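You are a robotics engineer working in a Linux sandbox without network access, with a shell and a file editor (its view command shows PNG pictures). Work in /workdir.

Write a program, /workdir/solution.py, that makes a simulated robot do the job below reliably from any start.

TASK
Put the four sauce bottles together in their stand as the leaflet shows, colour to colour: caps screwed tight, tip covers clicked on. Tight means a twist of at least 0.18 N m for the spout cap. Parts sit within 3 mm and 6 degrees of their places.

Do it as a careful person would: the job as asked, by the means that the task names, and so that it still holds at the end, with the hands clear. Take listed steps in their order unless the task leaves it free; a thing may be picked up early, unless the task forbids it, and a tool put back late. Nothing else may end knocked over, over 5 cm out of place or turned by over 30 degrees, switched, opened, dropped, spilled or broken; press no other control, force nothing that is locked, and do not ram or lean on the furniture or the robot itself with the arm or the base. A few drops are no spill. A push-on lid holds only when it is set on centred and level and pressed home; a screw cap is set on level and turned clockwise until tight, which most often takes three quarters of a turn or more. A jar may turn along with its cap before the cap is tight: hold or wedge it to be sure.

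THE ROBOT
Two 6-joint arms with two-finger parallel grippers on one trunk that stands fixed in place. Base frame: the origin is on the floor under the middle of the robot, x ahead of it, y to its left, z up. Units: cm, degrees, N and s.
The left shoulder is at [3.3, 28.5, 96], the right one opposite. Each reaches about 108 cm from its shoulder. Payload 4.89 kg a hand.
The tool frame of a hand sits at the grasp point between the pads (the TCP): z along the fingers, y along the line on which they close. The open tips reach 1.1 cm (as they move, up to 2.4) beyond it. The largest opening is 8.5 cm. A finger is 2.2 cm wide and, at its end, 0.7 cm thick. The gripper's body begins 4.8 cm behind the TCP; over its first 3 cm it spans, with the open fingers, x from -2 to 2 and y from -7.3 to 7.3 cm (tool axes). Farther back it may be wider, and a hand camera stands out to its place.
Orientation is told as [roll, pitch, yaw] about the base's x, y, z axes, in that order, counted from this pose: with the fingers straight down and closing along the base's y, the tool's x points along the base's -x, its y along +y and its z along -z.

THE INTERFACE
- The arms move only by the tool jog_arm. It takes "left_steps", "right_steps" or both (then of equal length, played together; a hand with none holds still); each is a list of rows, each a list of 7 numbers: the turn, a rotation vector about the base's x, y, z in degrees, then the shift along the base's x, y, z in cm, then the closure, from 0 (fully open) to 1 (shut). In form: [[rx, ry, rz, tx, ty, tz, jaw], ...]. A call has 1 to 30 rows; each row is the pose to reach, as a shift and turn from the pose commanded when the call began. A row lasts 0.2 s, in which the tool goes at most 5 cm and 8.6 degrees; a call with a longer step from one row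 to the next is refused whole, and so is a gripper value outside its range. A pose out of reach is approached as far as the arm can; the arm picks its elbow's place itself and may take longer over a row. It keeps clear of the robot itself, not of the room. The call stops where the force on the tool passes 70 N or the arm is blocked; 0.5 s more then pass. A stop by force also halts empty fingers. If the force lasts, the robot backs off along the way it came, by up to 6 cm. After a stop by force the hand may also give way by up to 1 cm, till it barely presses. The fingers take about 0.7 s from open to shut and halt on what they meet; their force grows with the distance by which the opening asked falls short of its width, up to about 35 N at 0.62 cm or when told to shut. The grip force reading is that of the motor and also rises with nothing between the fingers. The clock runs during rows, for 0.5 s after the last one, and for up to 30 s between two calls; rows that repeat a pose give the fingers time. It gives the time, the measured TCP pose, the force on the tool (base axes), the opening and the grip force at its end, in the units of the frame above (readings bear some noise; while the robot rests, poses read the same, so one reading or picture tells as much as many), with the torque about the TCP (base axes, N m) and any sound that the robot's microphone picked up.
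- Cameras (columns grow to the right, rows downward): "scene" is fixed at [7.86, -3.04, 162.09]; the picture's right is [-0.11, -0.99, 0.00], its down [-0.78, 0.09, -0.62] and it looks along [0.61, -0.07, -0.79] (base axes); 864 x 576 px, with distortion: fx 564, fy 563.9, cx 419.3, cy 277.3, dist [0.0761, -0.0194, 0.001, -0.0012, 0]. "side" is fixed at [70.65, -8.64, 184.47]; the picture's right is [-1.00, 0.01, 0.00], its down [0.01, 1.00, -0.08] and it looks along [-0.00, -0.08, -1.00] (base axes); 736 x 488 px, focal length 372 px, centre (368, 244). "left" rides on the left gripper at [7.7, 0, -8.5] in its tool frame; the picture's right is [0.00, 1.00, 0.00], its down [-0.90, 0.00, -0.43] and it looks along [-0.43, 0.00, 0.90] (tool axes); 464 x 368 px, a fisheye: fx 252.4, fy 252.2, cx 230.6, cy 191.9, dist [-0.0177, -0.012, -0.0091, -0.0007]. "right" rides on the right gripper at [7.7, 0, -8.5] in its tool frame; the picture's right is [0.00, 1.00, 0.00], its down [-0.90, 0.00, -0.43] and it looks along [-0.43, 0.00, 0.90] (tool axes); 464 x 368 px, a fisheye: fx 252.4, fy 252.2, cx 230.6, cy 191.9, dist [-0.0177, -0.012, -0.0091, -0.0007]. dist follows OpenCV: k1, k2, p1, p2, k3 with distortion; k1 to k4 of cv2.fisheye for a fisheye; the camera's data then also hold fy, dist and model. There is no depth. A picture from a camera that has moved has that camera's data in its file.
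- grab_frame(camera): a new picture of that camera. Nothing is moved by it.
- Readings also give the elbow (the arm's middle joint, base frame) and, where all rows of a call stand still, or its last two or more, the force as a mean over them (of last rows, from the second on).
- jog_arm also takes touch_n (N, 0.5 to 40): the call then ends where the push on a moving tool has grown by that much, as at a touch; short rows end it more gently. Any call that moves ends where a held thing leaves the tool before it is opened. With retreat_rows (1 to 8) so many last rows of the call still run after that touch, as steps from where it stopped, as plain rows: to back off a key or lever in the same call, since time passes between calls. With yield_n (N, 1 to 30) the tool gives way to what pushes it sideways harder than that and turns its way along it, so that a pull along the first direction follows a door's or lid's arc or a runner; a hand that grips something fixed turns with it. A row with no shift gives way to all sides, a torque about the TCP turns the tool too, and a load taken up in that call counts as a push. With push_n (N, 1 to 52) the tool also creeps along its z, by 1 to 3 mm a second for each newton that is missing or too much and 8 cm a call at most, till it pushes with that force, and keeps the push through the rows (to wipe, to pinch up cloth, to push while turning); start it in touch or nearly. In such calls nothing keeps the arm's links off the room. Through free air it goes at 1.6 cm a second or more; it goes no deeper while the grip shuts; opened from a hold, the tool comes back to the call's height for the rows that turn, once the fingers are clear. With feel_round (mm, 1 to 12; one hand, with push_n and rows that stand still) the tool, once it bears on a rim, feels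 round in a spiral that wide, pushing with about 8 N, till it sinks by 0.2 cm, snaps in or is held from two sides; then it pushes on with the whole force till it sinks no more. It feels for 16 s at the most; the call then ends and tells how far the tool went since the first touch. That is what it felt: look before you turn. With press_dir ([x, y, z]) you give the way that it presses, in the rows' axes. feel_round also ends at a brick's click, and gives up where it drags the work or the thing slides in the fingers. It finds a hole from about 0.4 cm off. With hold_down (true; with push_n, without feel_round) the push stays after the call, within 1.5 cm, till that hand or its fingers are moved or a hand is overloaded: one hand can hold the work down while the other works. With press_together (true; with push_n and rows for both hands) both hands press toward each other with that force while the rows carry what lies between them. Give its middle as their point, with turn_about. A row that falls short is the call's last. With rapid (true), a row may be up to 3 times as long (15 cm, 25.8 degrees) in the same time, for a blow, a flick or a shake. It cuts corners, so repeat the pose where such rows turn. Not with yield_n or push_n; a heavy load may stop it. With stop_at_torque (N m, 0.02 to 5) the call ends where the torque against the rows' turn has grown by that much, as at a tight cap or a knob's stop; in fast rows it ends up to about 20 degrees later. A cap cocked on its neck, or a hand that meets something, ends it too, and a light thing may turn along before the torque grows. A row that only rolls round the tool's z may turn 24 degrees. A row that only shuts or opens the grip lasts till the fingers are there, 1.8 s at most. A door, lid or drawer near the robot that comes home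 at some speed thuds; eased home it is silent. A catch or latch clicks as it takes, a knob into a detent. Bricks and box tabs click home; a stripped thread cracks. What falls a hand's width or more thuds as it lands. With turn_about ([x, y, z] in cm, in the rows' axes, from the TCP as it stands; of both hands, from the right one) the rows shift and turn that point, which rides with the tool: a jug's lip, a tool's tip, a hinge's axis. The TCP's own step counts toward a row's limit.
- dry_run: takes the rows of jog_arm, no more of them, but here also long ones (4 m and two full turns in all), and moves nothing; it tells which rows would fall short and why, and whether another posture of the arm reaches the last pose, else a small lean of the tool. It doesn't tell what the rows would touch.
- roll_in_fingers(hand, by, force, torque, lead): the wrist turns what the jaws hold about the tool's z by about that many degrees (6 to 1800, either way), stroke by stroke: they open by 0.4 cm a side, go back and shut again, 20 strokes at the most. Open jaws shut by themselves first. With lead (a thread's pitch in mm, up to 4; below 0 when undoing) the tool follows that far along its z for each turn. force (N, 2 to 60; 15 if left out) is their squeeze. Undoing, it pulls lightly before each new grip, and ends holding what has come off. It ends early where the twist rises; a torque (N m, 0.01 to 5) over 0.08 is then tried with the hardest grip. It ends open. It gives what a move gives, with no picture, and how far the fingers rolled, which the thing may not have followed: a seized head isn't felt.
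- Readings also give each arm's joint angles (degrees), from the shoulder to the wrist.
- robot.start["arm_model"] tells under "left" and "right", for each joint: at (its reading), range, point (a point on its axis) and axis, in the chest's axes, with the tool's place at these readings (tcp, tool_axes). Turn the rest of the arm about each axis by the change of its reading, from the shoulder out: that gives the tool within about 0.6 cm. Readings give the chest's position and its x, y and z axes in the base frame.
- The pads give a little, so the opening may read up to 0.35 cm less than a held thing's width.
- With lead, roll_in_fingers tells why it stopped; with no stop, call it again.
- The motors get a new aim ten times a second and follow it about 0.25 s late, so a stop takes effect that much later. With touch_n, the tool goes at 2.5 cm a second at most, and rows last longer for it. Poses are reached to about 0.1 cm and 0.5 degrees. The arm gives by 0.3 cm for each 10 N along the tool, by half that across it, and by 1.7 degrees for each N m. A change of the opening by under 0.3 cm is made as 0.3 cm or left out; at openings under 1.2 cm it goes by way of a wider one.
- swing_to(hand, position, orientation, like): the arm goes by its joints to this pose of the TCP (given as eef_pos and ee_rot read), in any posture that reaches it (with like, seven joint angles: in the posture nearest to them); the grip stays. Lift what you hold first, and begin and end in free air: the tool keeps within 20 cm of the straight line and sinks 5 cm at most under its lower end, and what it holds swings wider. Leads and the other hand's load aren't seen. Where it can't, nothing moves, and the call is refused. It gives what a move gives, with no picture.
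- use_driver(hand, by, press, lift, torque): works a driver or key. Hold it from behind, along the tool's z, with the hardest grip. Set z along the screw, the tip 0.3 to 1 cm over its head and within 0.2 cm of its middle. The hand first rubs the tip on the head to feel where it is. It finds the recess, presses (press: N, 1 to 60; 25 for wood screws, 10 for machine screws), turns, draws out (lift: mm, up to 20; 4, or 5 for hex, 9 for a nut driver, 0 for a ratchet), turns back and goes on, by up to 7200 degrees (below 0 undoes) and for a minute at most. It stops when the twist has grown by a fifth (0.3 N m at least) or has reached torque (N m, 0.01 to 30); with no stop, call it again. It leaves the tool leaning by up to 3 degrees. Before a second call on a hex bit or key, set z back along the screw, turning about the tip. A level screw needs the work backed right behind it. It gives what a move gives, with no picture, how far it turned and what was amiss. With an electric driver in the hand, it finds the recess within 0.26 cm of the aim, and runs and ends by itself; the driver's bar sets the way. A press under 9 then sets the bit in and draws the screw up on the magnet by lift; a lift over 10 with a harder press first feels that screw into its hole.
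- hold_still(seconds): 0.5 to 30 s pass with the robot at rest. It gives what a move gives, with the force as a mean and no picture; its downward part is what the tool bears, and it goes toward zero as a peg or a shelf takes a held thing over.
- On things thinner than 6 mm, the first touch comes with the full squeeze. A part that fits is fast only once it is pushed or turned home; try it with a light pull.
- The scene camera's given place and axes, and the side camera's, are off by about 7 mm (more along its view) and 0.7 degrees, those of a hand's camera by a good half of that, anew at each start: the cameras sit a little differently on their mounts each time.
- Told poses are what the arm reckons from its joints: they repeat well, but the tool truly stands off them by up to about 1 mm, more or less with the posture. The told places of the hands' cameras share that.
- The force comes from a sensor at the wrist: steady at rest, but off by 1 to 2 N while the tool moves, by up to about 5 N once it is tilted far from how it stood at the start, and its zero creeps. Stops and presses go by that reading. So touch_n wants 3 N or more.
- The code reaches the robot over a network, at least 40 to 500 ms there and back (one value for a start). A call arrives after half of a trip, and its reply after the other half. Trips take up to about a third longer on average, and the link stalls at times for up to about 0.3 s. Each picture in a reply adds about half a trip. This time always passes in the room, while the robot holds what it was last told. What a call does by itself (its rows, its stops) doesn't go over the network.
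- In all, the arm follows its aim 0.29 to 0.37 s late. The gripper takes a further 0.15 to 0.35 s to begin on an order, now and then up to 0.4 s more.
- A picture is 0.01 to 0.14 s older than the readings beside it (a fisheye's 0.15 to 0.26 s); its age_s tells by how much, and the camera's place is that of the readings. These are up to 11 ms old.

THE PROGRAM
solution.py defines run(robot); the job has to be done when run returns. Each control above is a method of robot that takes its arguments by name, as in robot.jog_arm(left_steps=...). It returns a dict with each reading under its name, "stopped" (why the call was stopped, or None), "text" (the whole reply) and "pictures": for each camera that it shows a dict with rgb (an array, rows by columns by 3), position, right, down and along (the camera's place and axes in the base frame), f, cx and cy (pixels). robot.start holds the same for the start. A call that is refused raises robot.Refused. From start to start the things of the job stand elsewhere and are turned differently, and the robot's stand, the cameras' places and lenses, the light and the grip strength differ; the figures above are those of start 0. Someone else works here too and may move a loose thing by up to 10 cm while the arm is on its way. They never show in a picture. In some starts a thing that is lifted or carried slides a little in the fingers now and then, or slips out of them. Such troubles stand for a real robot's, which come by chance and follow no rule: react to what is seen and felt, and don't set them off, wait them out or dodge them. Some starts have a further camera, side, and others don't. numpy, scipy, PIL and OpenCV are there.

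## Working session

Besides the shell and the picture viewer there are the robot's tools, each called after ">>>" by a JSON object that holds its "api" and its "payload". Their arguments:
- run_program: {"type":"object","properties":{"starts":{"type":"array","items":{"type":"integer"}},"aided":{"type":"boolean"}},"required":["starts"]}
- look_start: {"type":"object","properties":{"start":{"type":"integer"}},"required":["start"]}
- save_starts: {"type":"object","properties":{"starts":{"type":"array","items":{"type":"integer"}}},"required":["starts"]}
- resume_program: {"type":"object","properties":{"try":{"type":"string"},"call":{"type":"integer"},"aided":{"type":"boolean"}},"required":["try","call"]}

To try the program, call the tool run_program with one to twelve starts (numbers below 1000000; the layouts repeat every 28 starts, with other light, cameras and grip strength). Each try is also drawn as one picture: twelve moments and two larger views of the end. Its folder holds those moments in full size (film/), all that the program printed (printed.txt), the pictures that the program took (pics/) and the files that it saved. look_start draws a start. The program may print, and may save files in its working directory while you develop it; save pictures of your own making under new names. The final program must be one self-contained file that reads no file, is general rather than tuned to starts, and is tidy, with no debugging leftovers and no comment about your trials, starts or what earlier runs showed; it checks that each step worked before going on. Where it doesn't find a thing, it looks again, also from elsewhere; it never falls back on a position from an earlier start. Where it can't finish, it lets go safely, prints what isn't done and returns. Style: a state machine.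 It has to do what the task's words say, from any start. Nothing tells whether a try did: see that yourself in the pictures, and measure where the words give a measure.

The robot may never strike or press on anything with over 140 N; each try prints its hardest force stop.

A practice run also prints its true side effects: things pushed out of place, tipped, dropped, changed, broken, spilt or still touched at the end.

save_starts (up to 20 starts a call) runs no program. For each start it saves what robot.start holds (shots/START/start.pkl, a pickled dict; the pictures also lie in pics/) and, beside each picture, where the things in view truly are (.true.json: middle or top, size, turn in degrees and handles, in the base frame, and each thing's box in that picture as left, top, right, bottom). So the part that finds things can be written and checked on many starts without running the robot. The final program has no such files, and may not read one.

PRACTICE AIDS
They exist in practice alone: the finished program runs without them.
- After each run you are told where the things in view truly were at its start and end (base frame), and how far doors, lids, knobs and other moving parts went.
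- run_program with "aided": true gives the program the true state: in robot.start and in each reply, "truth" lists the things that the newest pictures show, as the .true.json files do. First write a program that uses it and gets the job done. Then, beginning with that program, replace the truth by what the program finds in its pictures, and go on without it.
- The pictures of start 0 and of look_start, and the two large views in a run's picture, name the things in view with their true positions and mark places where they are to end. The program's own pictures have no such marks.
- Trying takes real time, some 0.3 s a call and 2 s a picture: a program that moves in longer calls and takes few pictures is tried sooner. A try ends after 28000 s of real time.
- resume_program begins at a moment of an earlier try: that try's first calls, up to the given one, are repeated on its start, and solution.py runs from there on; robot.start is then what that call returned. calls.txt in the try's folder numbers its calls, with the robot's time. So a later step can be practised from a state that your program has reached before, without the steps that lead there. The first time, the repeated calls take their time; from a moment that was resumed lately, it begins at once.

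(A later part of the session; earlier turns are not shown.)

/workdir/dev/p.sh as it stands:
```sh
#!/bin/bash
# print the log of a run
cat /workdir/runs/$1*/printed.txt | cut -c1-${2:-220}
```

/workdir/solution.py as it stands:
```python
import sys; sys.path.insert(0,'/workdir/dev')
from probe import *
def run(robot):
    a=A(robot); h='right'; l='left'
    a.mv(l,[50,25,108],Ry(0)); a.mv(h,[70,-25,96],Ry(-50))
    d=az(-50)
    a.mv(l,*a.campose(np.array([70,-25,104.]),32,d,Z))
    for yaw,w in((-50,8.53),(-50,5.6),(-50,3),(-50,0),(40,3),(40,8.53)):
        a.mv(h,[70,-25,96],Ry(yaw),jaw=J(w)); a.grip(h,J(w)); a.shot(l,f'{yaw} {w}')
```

```bash
cd /workdir; ls dev/src; wc -l dev/src/*; sed -n '/^class View/,$p' dev/src/3_vision.py; cat runs/02[01]_start0/solution.py | head -60
```

```text
1_base.py
2_parts.py
3_vision.py
4_survey.py
5_fits.py
  180 dev/src/1_base.py
  202 dev/src/2_parts.py
  170 dev/src/3_vision.py
  223 dev/src/4_survey.py
  126 dev/src/5_fits.py
  901 total
class View:
    """A hand camera's picture, with its pixels sorted by colour."""

    def __init__(self, picture, lens, opening):
        told = Rotation.from_matrix(np.array([picture["right"], picture["down"], picture["along"]]).T).as_matrix()
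        self.lens = lens
        self.origin = picture["position"] + told @ lens.mount[:3]
        self.axes = told @ turn(lens.mount[3:])
        self.open = lens.field & ~lens.gripper_mask(opening)
        self.rgb = cv2.GaussianBlur(picture["rgb"].astype(np.float32), (0, 0), 0.6) / lens.white
        hue, saturation, value = cv2.split(cv2.cvtColor(self.rgb, cv2.COLOR_RGB2HSV))
        hue = (hue + 30) % 360 - 30
        self.light = np.log(self.rgb[..., 1:].mean(-1) + 12)
        self.chroma = saturation * value / 100
        self.colours, self.known_blobs = {}, {}
        for name, (low, high) in HUES.items():
            tinted = (hue >= low) & (hue < high) & self.open & (saturation > 0.16) & (self.chroma > 0.04)
            strong = morph(tinted & (saturation > 0.3) & (self.chroma > 0.09), cv2.MORPH_OPEN, 2)
            self.colours[name] = morph(strong, cv2.MORPH_DILATE, 5) & tinted

    def project(self, points):
        return self.lens.project((points - self.origin) @ self.axes)

    def rays(self, pixels):
        return self.lens.rays(pixels) @ self.axes.T

    def under(self, mask, pixels):
        pixels = np.clip(pixels.round().astype(int), 0, self.lens.size - 1)
        return mask[pixels[..., 1], pixels[..., 0]]

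    def shows(self, points, colour=None):
        """Whether points lie in the open part of the picture, and on a colour if one is given."""
        return self.under(self.colours[colour] if colour else self.open, self.project(points))

    def scale(self, point):
        """Centimetres per pixel at a point."""
        return norm(point - self.origin) / self.lens.focal[0]

    def on_level(self, rays, z):
        return self.origin + rays * ((z - self.origin[2]) / np.minimum(rays[..., 2], -0.05))[..., None]

    def blobs(self, colour):
        if colour not in self.known_blobs:
            mask = morph(morph(self.colours[colour], cv2.MORPH_CLOSE, 3), cv2.MORPH_OPEN, 3)
            contours = cv2.findContours(mask.astype(np.uint8), cv2.RETR_EXTERNAL, cv2.CHAIN_APPROX_NONE)[0]
            self.known_blobs[colour] = [self.blob(contour[:, 0]) for contour in contours]
        return self.known_blobs[colour]

    def blob(self, border):
        free = self.under(self.open, border[:, None] + grid([-1, 0, 1], [-1, 0, 1])).all(1)
        outward = unit(np.roll(border, -2, 0) - np.roll(border, 2, 0))[:, ::-1] * [-1, 1]
        border = steepest(np.moveaxis(self.rgb, -1, 0), border + 0.3 * outward, outward, 3)[0]
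        moments = cv2.moments(border.astype(np.float32))
        middle = np.array([moments["m10"], moments["m01"]]) / max(moments["m00"], 1e-6)
        return Blob(self.rays(middle), moments["m00"] / self.lens.focal.prod(), self.rays(border[free]), free.mean())
import sys; sys.path.insert(0,'/workdir/dev')
from probe import *
def run(robot):
    a=A(robot); h='right'; a.jaw[h]=1
    n=np.array([64.1,-3.93,87.3])
    def pr(t=''):
        L=a.last; print(t,L['right_eef_pos'],L['right_ee_rot'],L['right_wrist_force'],L['right_wrist_torque'],L['stopped'])
    a.grip(h,J(6)); a.mv(h,n,Ry(45)); a.grip(h,1)
    for k in range(10):
        a.last=robot.jog_arm(right_steps=[[0,0,0,*map(float,U*0.2),1]]*3); pr('shift')
        if np.hypot(*a.last['right_wrist_force'][:2])>8: break
    for k in range(12):
        a.last=robot.jog_arm(right_steps=[[0,0,-5,0,0,0,1]]*3); pr('turn')
        if a.last['right_wrist_torque'][2]>0.4: break
    a.shot(h,'turned')
import sys; sys.path.insert(0,'/workdir/dev')
from probe import *
def run(robot):
    a=A(robot); h='right'; a.jaw[h]=1
    n=np.array([64.1,-3.93,87.3])
    def pr(t=''):
        L=a.last; print(t,L['right_eef_pos'],L['right_ee_rot'],L['right_wrist_force'],L['right_wrist_torque'],L['stopped'])
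    a.grip(h,J(6)); a.mv(h,n,Ry(45)); a.grip(h,1)
    ax=np.cross(Z,U)
    a.last=robot.jog_arm(right_steps=[[*map(float,ax*5*k/4),*map(float,U*1.0*k/4),1] for k in (1,2,3,4,4,4)]); pr('lean')
    for k in range(10):
        a.last=robot.jog_arm(right_steps=[[*map(float,ax*0.8),*map(float,U*0.2),1]]*3); pr('shift')
        if np.hypot(*a.last['right_wrist_force'][:2])>8: break
    tz=a.pose(h)[1][:,2]
    for k in range(12):
        a.last=robot.jog_arm(right_steps=[[*map(float,tz*5),0,0,0,1]]*3); pr('turn %.2f'%(np.array(a.last['right_wrist_torque'])@-tz))
        if a.last['right_wrist_torque'][2]>0.4: break
    a.shot(h,'turned')
```

```bash
cd /workdir; for r in 011 012 014; do echo == $r; cat runs/${r}_start0/solution.py | head -34; done; dev/p.sh 014 200 | head -30
```

```text
== 011
import sys; sys.path.insert(0,'/workdir/dev')
from probe import *
N=[np.array(x) for x in ([58.92,1.1,86],[63.92,-3.85,86],[69.0,-8.85,86],[73.97,-13.97,86])]
def run(robot):
    a=A(robot); R=Ry(-45); a.jaw['left']=1
    S=np.array([[44.4,9.6,73.65],[43.7,1.9,73.65],[36.6,8.2,73.65],[38,16,73.65]])
    for i,err in enumerate((0*U,0.15*U,0.2*V,-0.3*V)):
        g=S[i]+V*1.9
        if i:
            a.mv('left',g+Z*20,R,jaw=J(1.6)); a.mv('left',g+Z*2.2,R); a.grip('left',1)
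        a.mv('left',g+Z*20,R)
        n=N[i]+V*1.9+err
        a.mv('left',n+Z*5,R); a.mv('left',n+Z*3.2,R); a.shot('left','above')
        a.mv('left',n+Z*1.5,R,touch_n=3,quiet=False)
        a.grip('left',J(1.5)); a.shot('left','open'); a.mv('left',n+Z*5,R); a.shot('left','after')
        a.mv('left',n+Z*8,R)
    a.mv('left',PARK['left'],R0)
== 012
import sys; sys.path.insert(0,'/workdir/dev')
from probe import *
N=[np.array(x) for x in ([58.92,1.1,86],[63.92,-3.85,86],[69.0,-8.85,86],[73.97,-13.97,86])]
def run(robot):
    a=A(robot); R=Ry(-45)
    for i in range(4):
        n=N[i]+Z*2.28
        a.mv('left',n+Z*6,R,jaw=J(3.7)); a.mv('left',n+Z*0.8,R)
        if i==0:
            for k in range(16):
                a.last=robot.jog_arm(left_steps=[[0,0,0,0,0,-0.2,J(3.7)]]*3); L=a.last
                print(round(L['left_eef_pos'][2]-2.28,2),L['left_wrist_force'],L['text'].split('\n')[-1] if 'sound' in L['text'] or 'click' in L['text'] else '')
                if L['left_wrist_force'][2]>40: break
        else:
            for f in (4,10,25):
                a.mv('left',n-Z*2.2,R,touch_n=f,quiet=False)
        a.shot('left','pushed'); a.mv('left',n+Z*2,R); a.shot('left','after')
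        a.mv('left',n+Z*6,R)
    a.mv('left',PARK['left'],R0)
== 014
import sys; sys.path.insert(0,'/workdir/dev')
from probe import *
def run(robot):
    a=A(robot); R=Ry(45); h='right'; a.jaw[h]=J(3)
    g=np.array([96.0,-26.4,72.6+3.0])
    a.mv(h,[80,-25,95],R,jaw=J(6.5)); a.mv(h,g+Z*6,R); a.mv(h,g,R); a.grip(h,1); a.mv(h,g+Z*6,R); a.mv(h,[85,-22,95],R)
    n=np.array([64.1,-3.93,86+3.0])
    a.mv(h,n+Z*6,R); a.mv(h,n+Z*1,R); a.shot(h,'above')
    l='left'
    a.mv(l,*a.campose(n-Z*4,17,-V*0.2+U*0.5+V*0.9-Z*0.75,-Z)) if 0 else None
    press(a,h,0.2,20,8)
    a.shot(h,'down')
    for k in range(12):
        a.last=robot.jog_arm(right_steps=[[0,0,-5*i,0,0,0,1] for i in (1,2,3)]+[[0,0,-15,0,0,0,1]]); a.say(h); print(extra(a.last))
    a.shot(h,'turned')
grip 1.000 right [95.95, -26.42, 75.65] [-0.2, -0.6, 45.0] F [-0.1, 0.3, -0.2] T [-0.07, -0.01, 0.03] open 4.47 34.4 None 330.3 []
   [64.1, -4.0, 89.8] [-0.2, 0.6, 0.3] []
   [64.07, -3.99, 89.59] [-0.1, 0.2, 0.0] []
   [64.08, -3.99, 89.39] [-0.2, 0.5, -0.1] []
   [64.1, -3.99, 89.19] [0.0, 0.4, 0.2] []
   [64.08, -4.0, 89.0] [-0.1, 0.5, 0.1] []
   [64.09, -3.99, 88.8] [0.2, 0.5, -0.4] []
   [64.08, -3.99, 88.64] [0.0, 0.4, 1.9] []
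   [64.09, -3.98, 88.63] [-0.6, 0.3, 6.7] []
   [64.12, -3.96, 88.62] [-1.2, -0.2, 11.1] []
 right [64.16, -3.96, 88.62] [-0.1, 0.0, 30.3] F [-1.1, -0.6, 9.8] T [-0.07, 0.08, 0.05] open 4.47 34.1 None 348.0 []
[]
 right [64.18, -3.95, 88.61] [-0.1, 0.0, 15.3] F [-1.3, 0.1, 9.1] T [-0.15, 0.03, 0.02] open 4.47 35.1 None 349.4 []
[]
 right [64.18, -3.92, 88.6] [-0.1, -0.1, 0.2] F [-1.5, -0.2, 9.8] T [-0.11, 0.03, 0.03] open 4.47 35.0 None 350.9 []
[]
 right [64.18, -3.93, 88.59] [-0.1, -0.1, -14.6] F [-0.7, 0.5, 9.2] T [-0.11, 0.12, 0.04] open 4.47 34.4 None 352.4 []
[]
 right [64.18, -3.93, 88.57] [0.0, -0.2, -29.6] F [-1.1, 0.5, 8.9] T [-0.11, 0.05, 0.02] open 4.47 34.4 None 353.9 []
[]
 right [64.19, -3.93, 88.55] [0.0, -0.2, -44.7] F [-0.7, 0.6, 8.8] T [-0.09, 0.11, 0.03] open 4.47 34.5 None 355.4 []
[]
 right [64.19, -3.93, 88.54] [0.0, -0.2, -59.6] F [-1.3, 0.3, 8.9] T [-0.06, 0.03, 0.03] open 4.47 34.5 None 356.9 []
[]
 right [64.19, -3.96, 88.53] [0.0, -0.1, -74.6] F [-1.0, 1.1, 9.1] T [-0.04, 0.07, 0.02] open 4.47 35.2 None 358.4 []
[]
 right [64.2, -3.92, 88.51] [-0.1, -0.2, -89.7] F [-0.9, 0.6, 9.1] T [-0.18, 0.11, 0.03] open 4.47 34.8 None 359.9 []
[]
 right [64.18, -3.92, 88.5] [0.0, -0.2, -104.7] F [-0.6, 0.3, 7.5] T [-0.12, 0.07, 0.03] open 4.47 34.7 None 361.4 []
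[]
```

```bash
cd /workdir; dev/p.sh 011 200 | head -24; dev/p.sh 012 200 | head -30; for r in 017 018 019; do echo == $r; tail -n +4 runs/${r}_start0/solution.py | head -20; dev/p.sh $r 190 | head -14; done
```

```text
[60.26  2.44 87.5 ] left [60.26, 2.44, 88.39] [0.0, 0.1, -45.0] F [0.2, -0.6, -0.4] T [0.07, 0.04, 0.0] open 0.75 35.1 stopped in row 1 (left hand): the force on the tool changed by as much as was ask
grip 0.824 left [60.26, 2.43, 88.39] [0.0, 0.0, -45.0] F [0.2, -1.0, -0.2] T [0.13, 0.05, 0.0] open 1.48 0.1 None 126.3 []
grip 1.000 left [45.01, 3.29, 75.84] [0.0, 0.1, -45.0] F [-0.7, -0.3, 0.4] T [0.03, -0.09, 0.0] open 0.75 34.8 None 133.3 []
[65.37 -2.61 87.5 ] left [65.33, -2.61, 88.41] [0.2, 0.1, -45.0] F [0.3, -0.3, -0.3] T [0.05, 0.06, 0.0] open 0.75 34.6 stopped in row 1 (left hand): the force on the tool changed by as much as was as
grip 0.824 left [65.32, -2.6, 88.44] [0.2, 0.1, -45.0] F [0.3, -0.4, 0.0] T [0.05, 0.06, 0.0] open 1.48 0.0 None 141.0 []
grip 1.000 left [37.97, 9.54, 75.89] [-0.1, 0.2, -45.0] F [-0.7, -0.3, 0.2] T [0.05, -0.08, 0.0] open 0.75 34.9 None 148.8 []
[70.48 -7.37 87.5 ] left [70.51, -7.36, 88.42] [0.2, 0.2, -45.0] F [0.5, -0.9, 0.2] T [0.12, 0.08, -0.01] open 0.75 34.9 stopped in row 1 (left hand): the force on the tool changed by as much as was a
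grip 0.824 left [70.5, -7.35, 88.53] [0.2, 0.1, -45.0] F [0.0, -0.1, 0.5] T [0.01, 0.02, -0.01] open 1.48 0.2 None 157.3 []
grip 1.000 left [39.44, 17.36, 75.86] [0.3, 0.3, -45.0] F [0.1, -0.4, 0.6] T [0.05, 0.04, 0.0] open 0.75 35.1 None 165.6 []
[ 75.1  -12.84  87.5 ] left [75.1, -12.8, 88.41] [-0.1, 0.0, -45.0] F [-0.1, -0.9, -0.1] T [0.13, 0.0, 0.0] open 0.75 34.7 stopped in row 1 (left hand): the force on the tool changed by as much as was
grip 0.824 left [75.13, -12.82, 88.47] [-0.1, 0.0, -45.0] F [0.0, -1.3, -0.2] T [0.17, 0.02, -0.01] open 1.48 0.0 None 174.6 []
86.62 [-0.1, -0.4, 0.6] 
86.41 [-0.6, 0.0, 1.1] 
86.33 [-0.4, 0.1, 3.1] 
86.25 [-1.0, -0.5, 6.4] 
86.13 [-0.5, -1.0, 7.6] 
85.99 [-0.4, -0.2, 8.1] 
85.76 [0.2, -0.5, 8.2] 
85.68 [-0.4, -0.6, 9.9] 
85.36 [0.2, -0.9, 7.2] 
85.17 [-0.4, -0.2, 8.1] 
84.99 [-0.4, 0.2, 8.0] 
84.77 [0.2, -0.8, 8.0] 
84.68 [0.2, -0.4, 9.9] 
84.66 [0.6, -1.1, 10.1] 
84.39 [-0.5, -0.6, 12.4] 
84.32 [-1.3, -0.5, 15.5] 
[63.92 -3.85 86.08] left [63.97, -3.87, 88.3] [0.0, 0.1, -45.0] F [-0.6, -0.9, 0.0] T [0.14, -0.06, -0.02] open 3.68 0.0 stopped in row 1 (left hand): the force on the tool changed by as much as was a
[63.92 -3.85 86.08] left [63.95, -3.81, 86.93] [-0.3, -0.3, -45.0] F [0.4, -0.4, 1.0] T [0.08, 0.05, -0.03] open 3.68 0.4 stopped in row 1 (left hand): the force on the tool changed by as much as was 
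[63.92 -3.85 86.08] left [63.95, -3.85, 86.72] [0.1, -0.1, -45.0] F [-0.2, -0.6, 11.7] T [0.15, 0.12, 0.01] open 3.71 1.2 None 208.7 []
[69.   -8.85 86.08] left [69.07, -8.82, 88.31] [0.2, -0.1, -45.0] F [-0.1, -0.9, 0.6] T [0.11, -0.01, 0.0] open 3.68 0.0 stopped in row 1 (left hand): the force on the tool changed by as much as was a
[69.   -8.85 86.08] left [69.05, -8.87, 88.14] [-0.5, 0.0, -45.0] F [0.5, -0.6, 0.2] T [0.06, 0.1, -0.01] open 3.68 0.1 stopped in row 1 (left hand): the force on the tool changed by as much as was as
[69.   -8.85 86.08] left [69.04, -8.89, 86.95] [0.2, -0.5, -45.0] F [-0.8, -0.9, 14.0] T [0.1, 0.02, 0.0] open 3.71 1.5 None 217.5 []
[ 73.97 -13.97  86.08] left [73.97, -13.94, 87.31] [-0.3, -0.1, -45.0] F [-0.7, -0.6, 0.7] T [-0.01, -0.03, 0.0] open 3.71 1.1 stopped in row 1 (left hand): the force on the tool changed by as much as
[ 73.97 -13.97  86.08] left [74.01, -14.03, 87.3] [0.2, -0.7, -45.0] F [-0.5, -0.2, 1.0] T [-0.04, -0.01, -0.01] open 3.71 1.0 stopped in row 1 (left hand): the force on the tool changed by as much as
[ 73.97 -13.97  86.08] left [73.99, -13.98, 87.11] [-0.3, -0.3, -45.1] F [-0.9, -1.1, 19.3] T [-0.25, 0.18, -0.03] open 3.92 6.5 None 226.4 []
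[ 73.97 -13.97  90.28] left [73.95, -13.86, 89.12] [0.1, 0.8, -44.6] F [0.6, -0.2, -0.7] T [0.03, 0.09, -0.01] open 3.68 0.0 stopped in row 1 (left hand): the held thing left the tool; the commanded p
== 017
    a=A(robot); h='right'; a.jaw[h]=1
    a.grip(h,J(6)); 
    n=np.array([64.1,-3.93,88.0])
    a.mv(h,n,Ry(90)); a.grip(h,1)
    for k in range(11):
        a.last=robot.jog_arm(right_steps=[[0,0,-4*i,0,0,0,1] for i in (0,1,2,3,4,5)],push_n=16,stop_at_torque=0.35); a.say(h); print(extra(a.last))
    a.grip(h,J(6)); a.mv(h,n,Ry(45)); a.grip(h,1)
    a.shot(h,'turned')
grip 0.297 right [64.18, -3.95, 88.51] [0.0, -0.1, -134.6] F [0.2, 0.9, 0.1] T [-0.13, 0.03, 0.03] open 6.0 0.0 None 366.7 []
grip 1.000 right [64.08, -3.91, 88.0] [0.3, 0.1, 90.0] F [0.1, 0.5, 0.1] T [-0.11, 0.01, 0.02] open 4.47 35.0 None 375.8 []
 right [64.15, -3.87, 87.9] [-0.1, -0.3, 70.1] F [-0.6, 1.0, 13.8] T [0.03, 0.09, 0.06] open 4.47 34.6 None 377.8 []
[]
 right [64.19, -3.84, 87.88] [0.0, -0.1, 50.2] F [-0.6, -0.3, 15.4] T [-0.05, 0.0, 0.05] open 4.47 34.4 None 379.7 []
[]
 right [64.2, -3.91, 87.86] [0.2, -0.3, 30.4] F [-0.8, -0.3, 15.2] T [-0.11, -0.03, 0.04] open 4.47 34.8 None 381.6 []
[]
 right [64.23, -3.93, 87.85] [0.2, -0.3, 10.2] F [-0.9, 0.4, 15.8] T [-0.21, -0.02, 0.03] open 4.47 34.1 None 383.5 []
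[]
 right [64.22, -3.9, 87.84] [0.1, -0.4, -9.9] F [-1.2, -1.0, 15.5] T [-0.2, 0.04, 0.04] open 4.47 34.7 None 385.5 []
[]
 right [64.22, -3.88, 87.82] [0.0, -0.2, -29.9] F [-0.9, -0.9, 16.2] T [-0.2, 0.09, 0.03] open 4.47 34.8 None 387.4 []
[]
== 018
    a=A(robot); h='right'; a.jaw[h]=1
    n=np.array([64.1,-3.93,88.0])
    for rep in range(2):
        a.grip(h,J(6)); 
        a.mv(h,n,Ry(90)); a.grip(h,1)
        for k in range(11):
            a.last=robot.jog_arm(right_steps=[[0,0,-4*i,0,0,0,1] for i in (0,1,2,3,4,5)],push_n=16,stop_at_torque=0.35); a.say(h)
    a.grip(h,J(6)); a.mv(h,n,Ry(45)); a.grip(h,1)
    a.shot(h,'turned')
grip 0.297 right [64.11, -4.0, 88.06] [-0.1, 0.3, 44.8] F [0.3, 0.5, -0.4] T [-0.09, 0.05, 0.01] open 5.97 0.0 None 409.4 []
grip 1.000 right [64.12, -3.88, 88.0] [0.2, 0.0, 90.1] F [0.2, 0.4, -0.1] T [-0.09, 0.05, 0.03] open 4.47 34.8 None 413.8 []
 right [64.14, -3.84, 87.94] [-0.3, -0.3, 70.1] F [-0.5, 0.3, 14.0] T [-0.08, 0.16, 0.03] open 4.47 35.0 None 415.7 []
 right [64.16, -3.85, 87.91] [-0.2, -0.7, 50.1] F [-0.8, -0.2, 16.2] T [-0.03, 0.09, 0.04] open 4.47 34.1 None 417.6 []
 right [64.18, -3.83, 87.89] [-0.1, -0.7, 30.2] F [-0.9, -0.3, 16.3] T [-0.08, 0.08, 0.05] open 4.47 34.9 None 419.5 []
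 right [64.24, -3.87, 87.86] [0.0, -0.5, 10.5] F [-1.4, -0.5, 15.4] T [-0.1, -0.08, 0.06] open 4.47 34.8 None 421.5 []
 right [64.24, -3.89, 87.83] [0.1, -0.4, -9.5] F [-1.3, 0.0, 15.4] T [-0.11, -0.03, 0.05] open 4.47 35.0 None 423.4 []
 right [64.24, -3.87, 87.81] [0.0, -0.3, -29.8] F [-1.9, -0.9, 15.6] T [-0.2, -0.03, 0.02] open 4.47 35.4 None 425.3 []
 right [64.19, -3.85, 87.78] [0.1, -0.5, -49.7] F [-2.2, -1.0, 16.3] T [-0.15, 0.11, 0.05] open 4.47 35.4 None 427.2 []
 right [64.19, -3.87, 87.76] [0.2, -0.3, -69.9] F [-1.3, -0.9, 15.8] T [-0.14, 0.05, 0.01] open 4.44 34.5 None 429.3 []
 right [64.16, -3.88, 87.73] [0.3, 0.0, -89.8] F [-1.2, 0.6, 15.8] T [-0.16, 0.19, 0.03] open 4.44 35.2 None 431.2 []
 right [64.18, -3.87, 87.73] [0.1, 0.1, -109.8] F [-1.0, -0.3, 15.8] T [-0.1, -0.03, 0.05] open 4.44 34.5 None 433.1 []
 right [64.17, -3.84, 87.69] [0.1, 0.1, -129.7] F [-1.4, 0.2, 15.8] T [-0.02, -0.04, 0.03] open 4.44 34.6 None 435.0 []
grip 0.297 right [64.19, -3.84, 87.62] [0.1, 0.1, -129.7] F [0.1, 0.2, 0.3] T [-0.05, 0.01, 0.03] open 5.97 0.0 None 437.1 []
== 019
    a=A(robot); h='right'; a.jaw[h]=1
    n=np.array([64.1,-3.93,88.0])
    for rep in range(2):
        a.grip(h,J(6)); 
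        a.mv(h,n,Ry(90)); a.grip(h,1)
        for k in range(11):
            a.last=robot.jog_arm(right_steps=[[0,0,-4*i,0,0,0,1] for i in (0,1,2,3,4,5)],push_n=16,stop_at_torque=0.35); L=a.last; print(L['right_eef_pos'],L['right_ee_rot'][2],L['right_wrist_force'],L['right_wrist_torque'],L['stopped'])
    a.grip(h,J(6)); a.mv(h,n,Ry(45)); a.grip(h,1)
    a.shot(h,'turned')
grip 0.297 right [64.05, -3.94, 88.06] [-0.2, -0.2, 44.9] F [0.1, 0.0, -0.3] T [-0.03, 0.02, -0.02] open 6.0 0.0 None 479.9 []
grip 1.000 right [64.12, -3.94, 88.0] [0.1, 0.3, 90.1] F [-0.3, 0.5, 0.1] T [-0.08, -0.04, 0.02] open 4.47 34.4 None 483.7 []
[64.16, -3.92, 87.94] 70.1 [-0.2, 0.1, 14.0] [-0.09, 0.18, 0.03] None
[64.19, -3.92, 87.93] 49.8 [-0.8, -0.1, 16.0] [-0.14, -0.06, 0.05] None
[64.18, -3.9, 87.91] 30.0 [-1.0, 0.2, 15.8] [-0.12, 0.06, 0.02] None
[64.2, -3.91, 87.89] 10.1 [-0.9, -0.2, 15.4] [-0.15, -0.02, 0.04] None
[64.22, -3.91, 87.84] -9.9 [-1.8, -0.1, 15.8] [-0.17, 0.02, 0.06] None
[64.19, -3.87, 87.81] -30.0 [-2.3, -1.1, 16.6] [-0.2, 0.06, 0.02] None
[64.18, -3.87, 87.79] -50.2 [-1.8, -0.8, 15.7] [-0.23, 0.13, 0.04] None
[64.2, -3.87, 87.8] -69.7 [-0.9, 0.9, 15.8] [-0.22, 0.16, 0.03] None
[64.21, -3.84, 87.78] -89.8 [-1.0, 0.8, 15.8] [-0.02, 0.12, 0.06] None
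[64.2, -3.87, 87.76] -109.9 [0.3, 0.2, 15.9] [-0.15, -0.01, 0.04] None
[64.22, -3.89, 87.73] -129.9 [-0.5, 0.1, 16.2] [-0.19, -0.04, 0.03] None
grip 0.297 right [64.21, -3.88, 87.76] [0.2, 0.6, -129.9] F [0.0, 0.5, 0.0] T [-0.1, 0.0, 0.02] open 5.97 0.1 None 506.7 []
```

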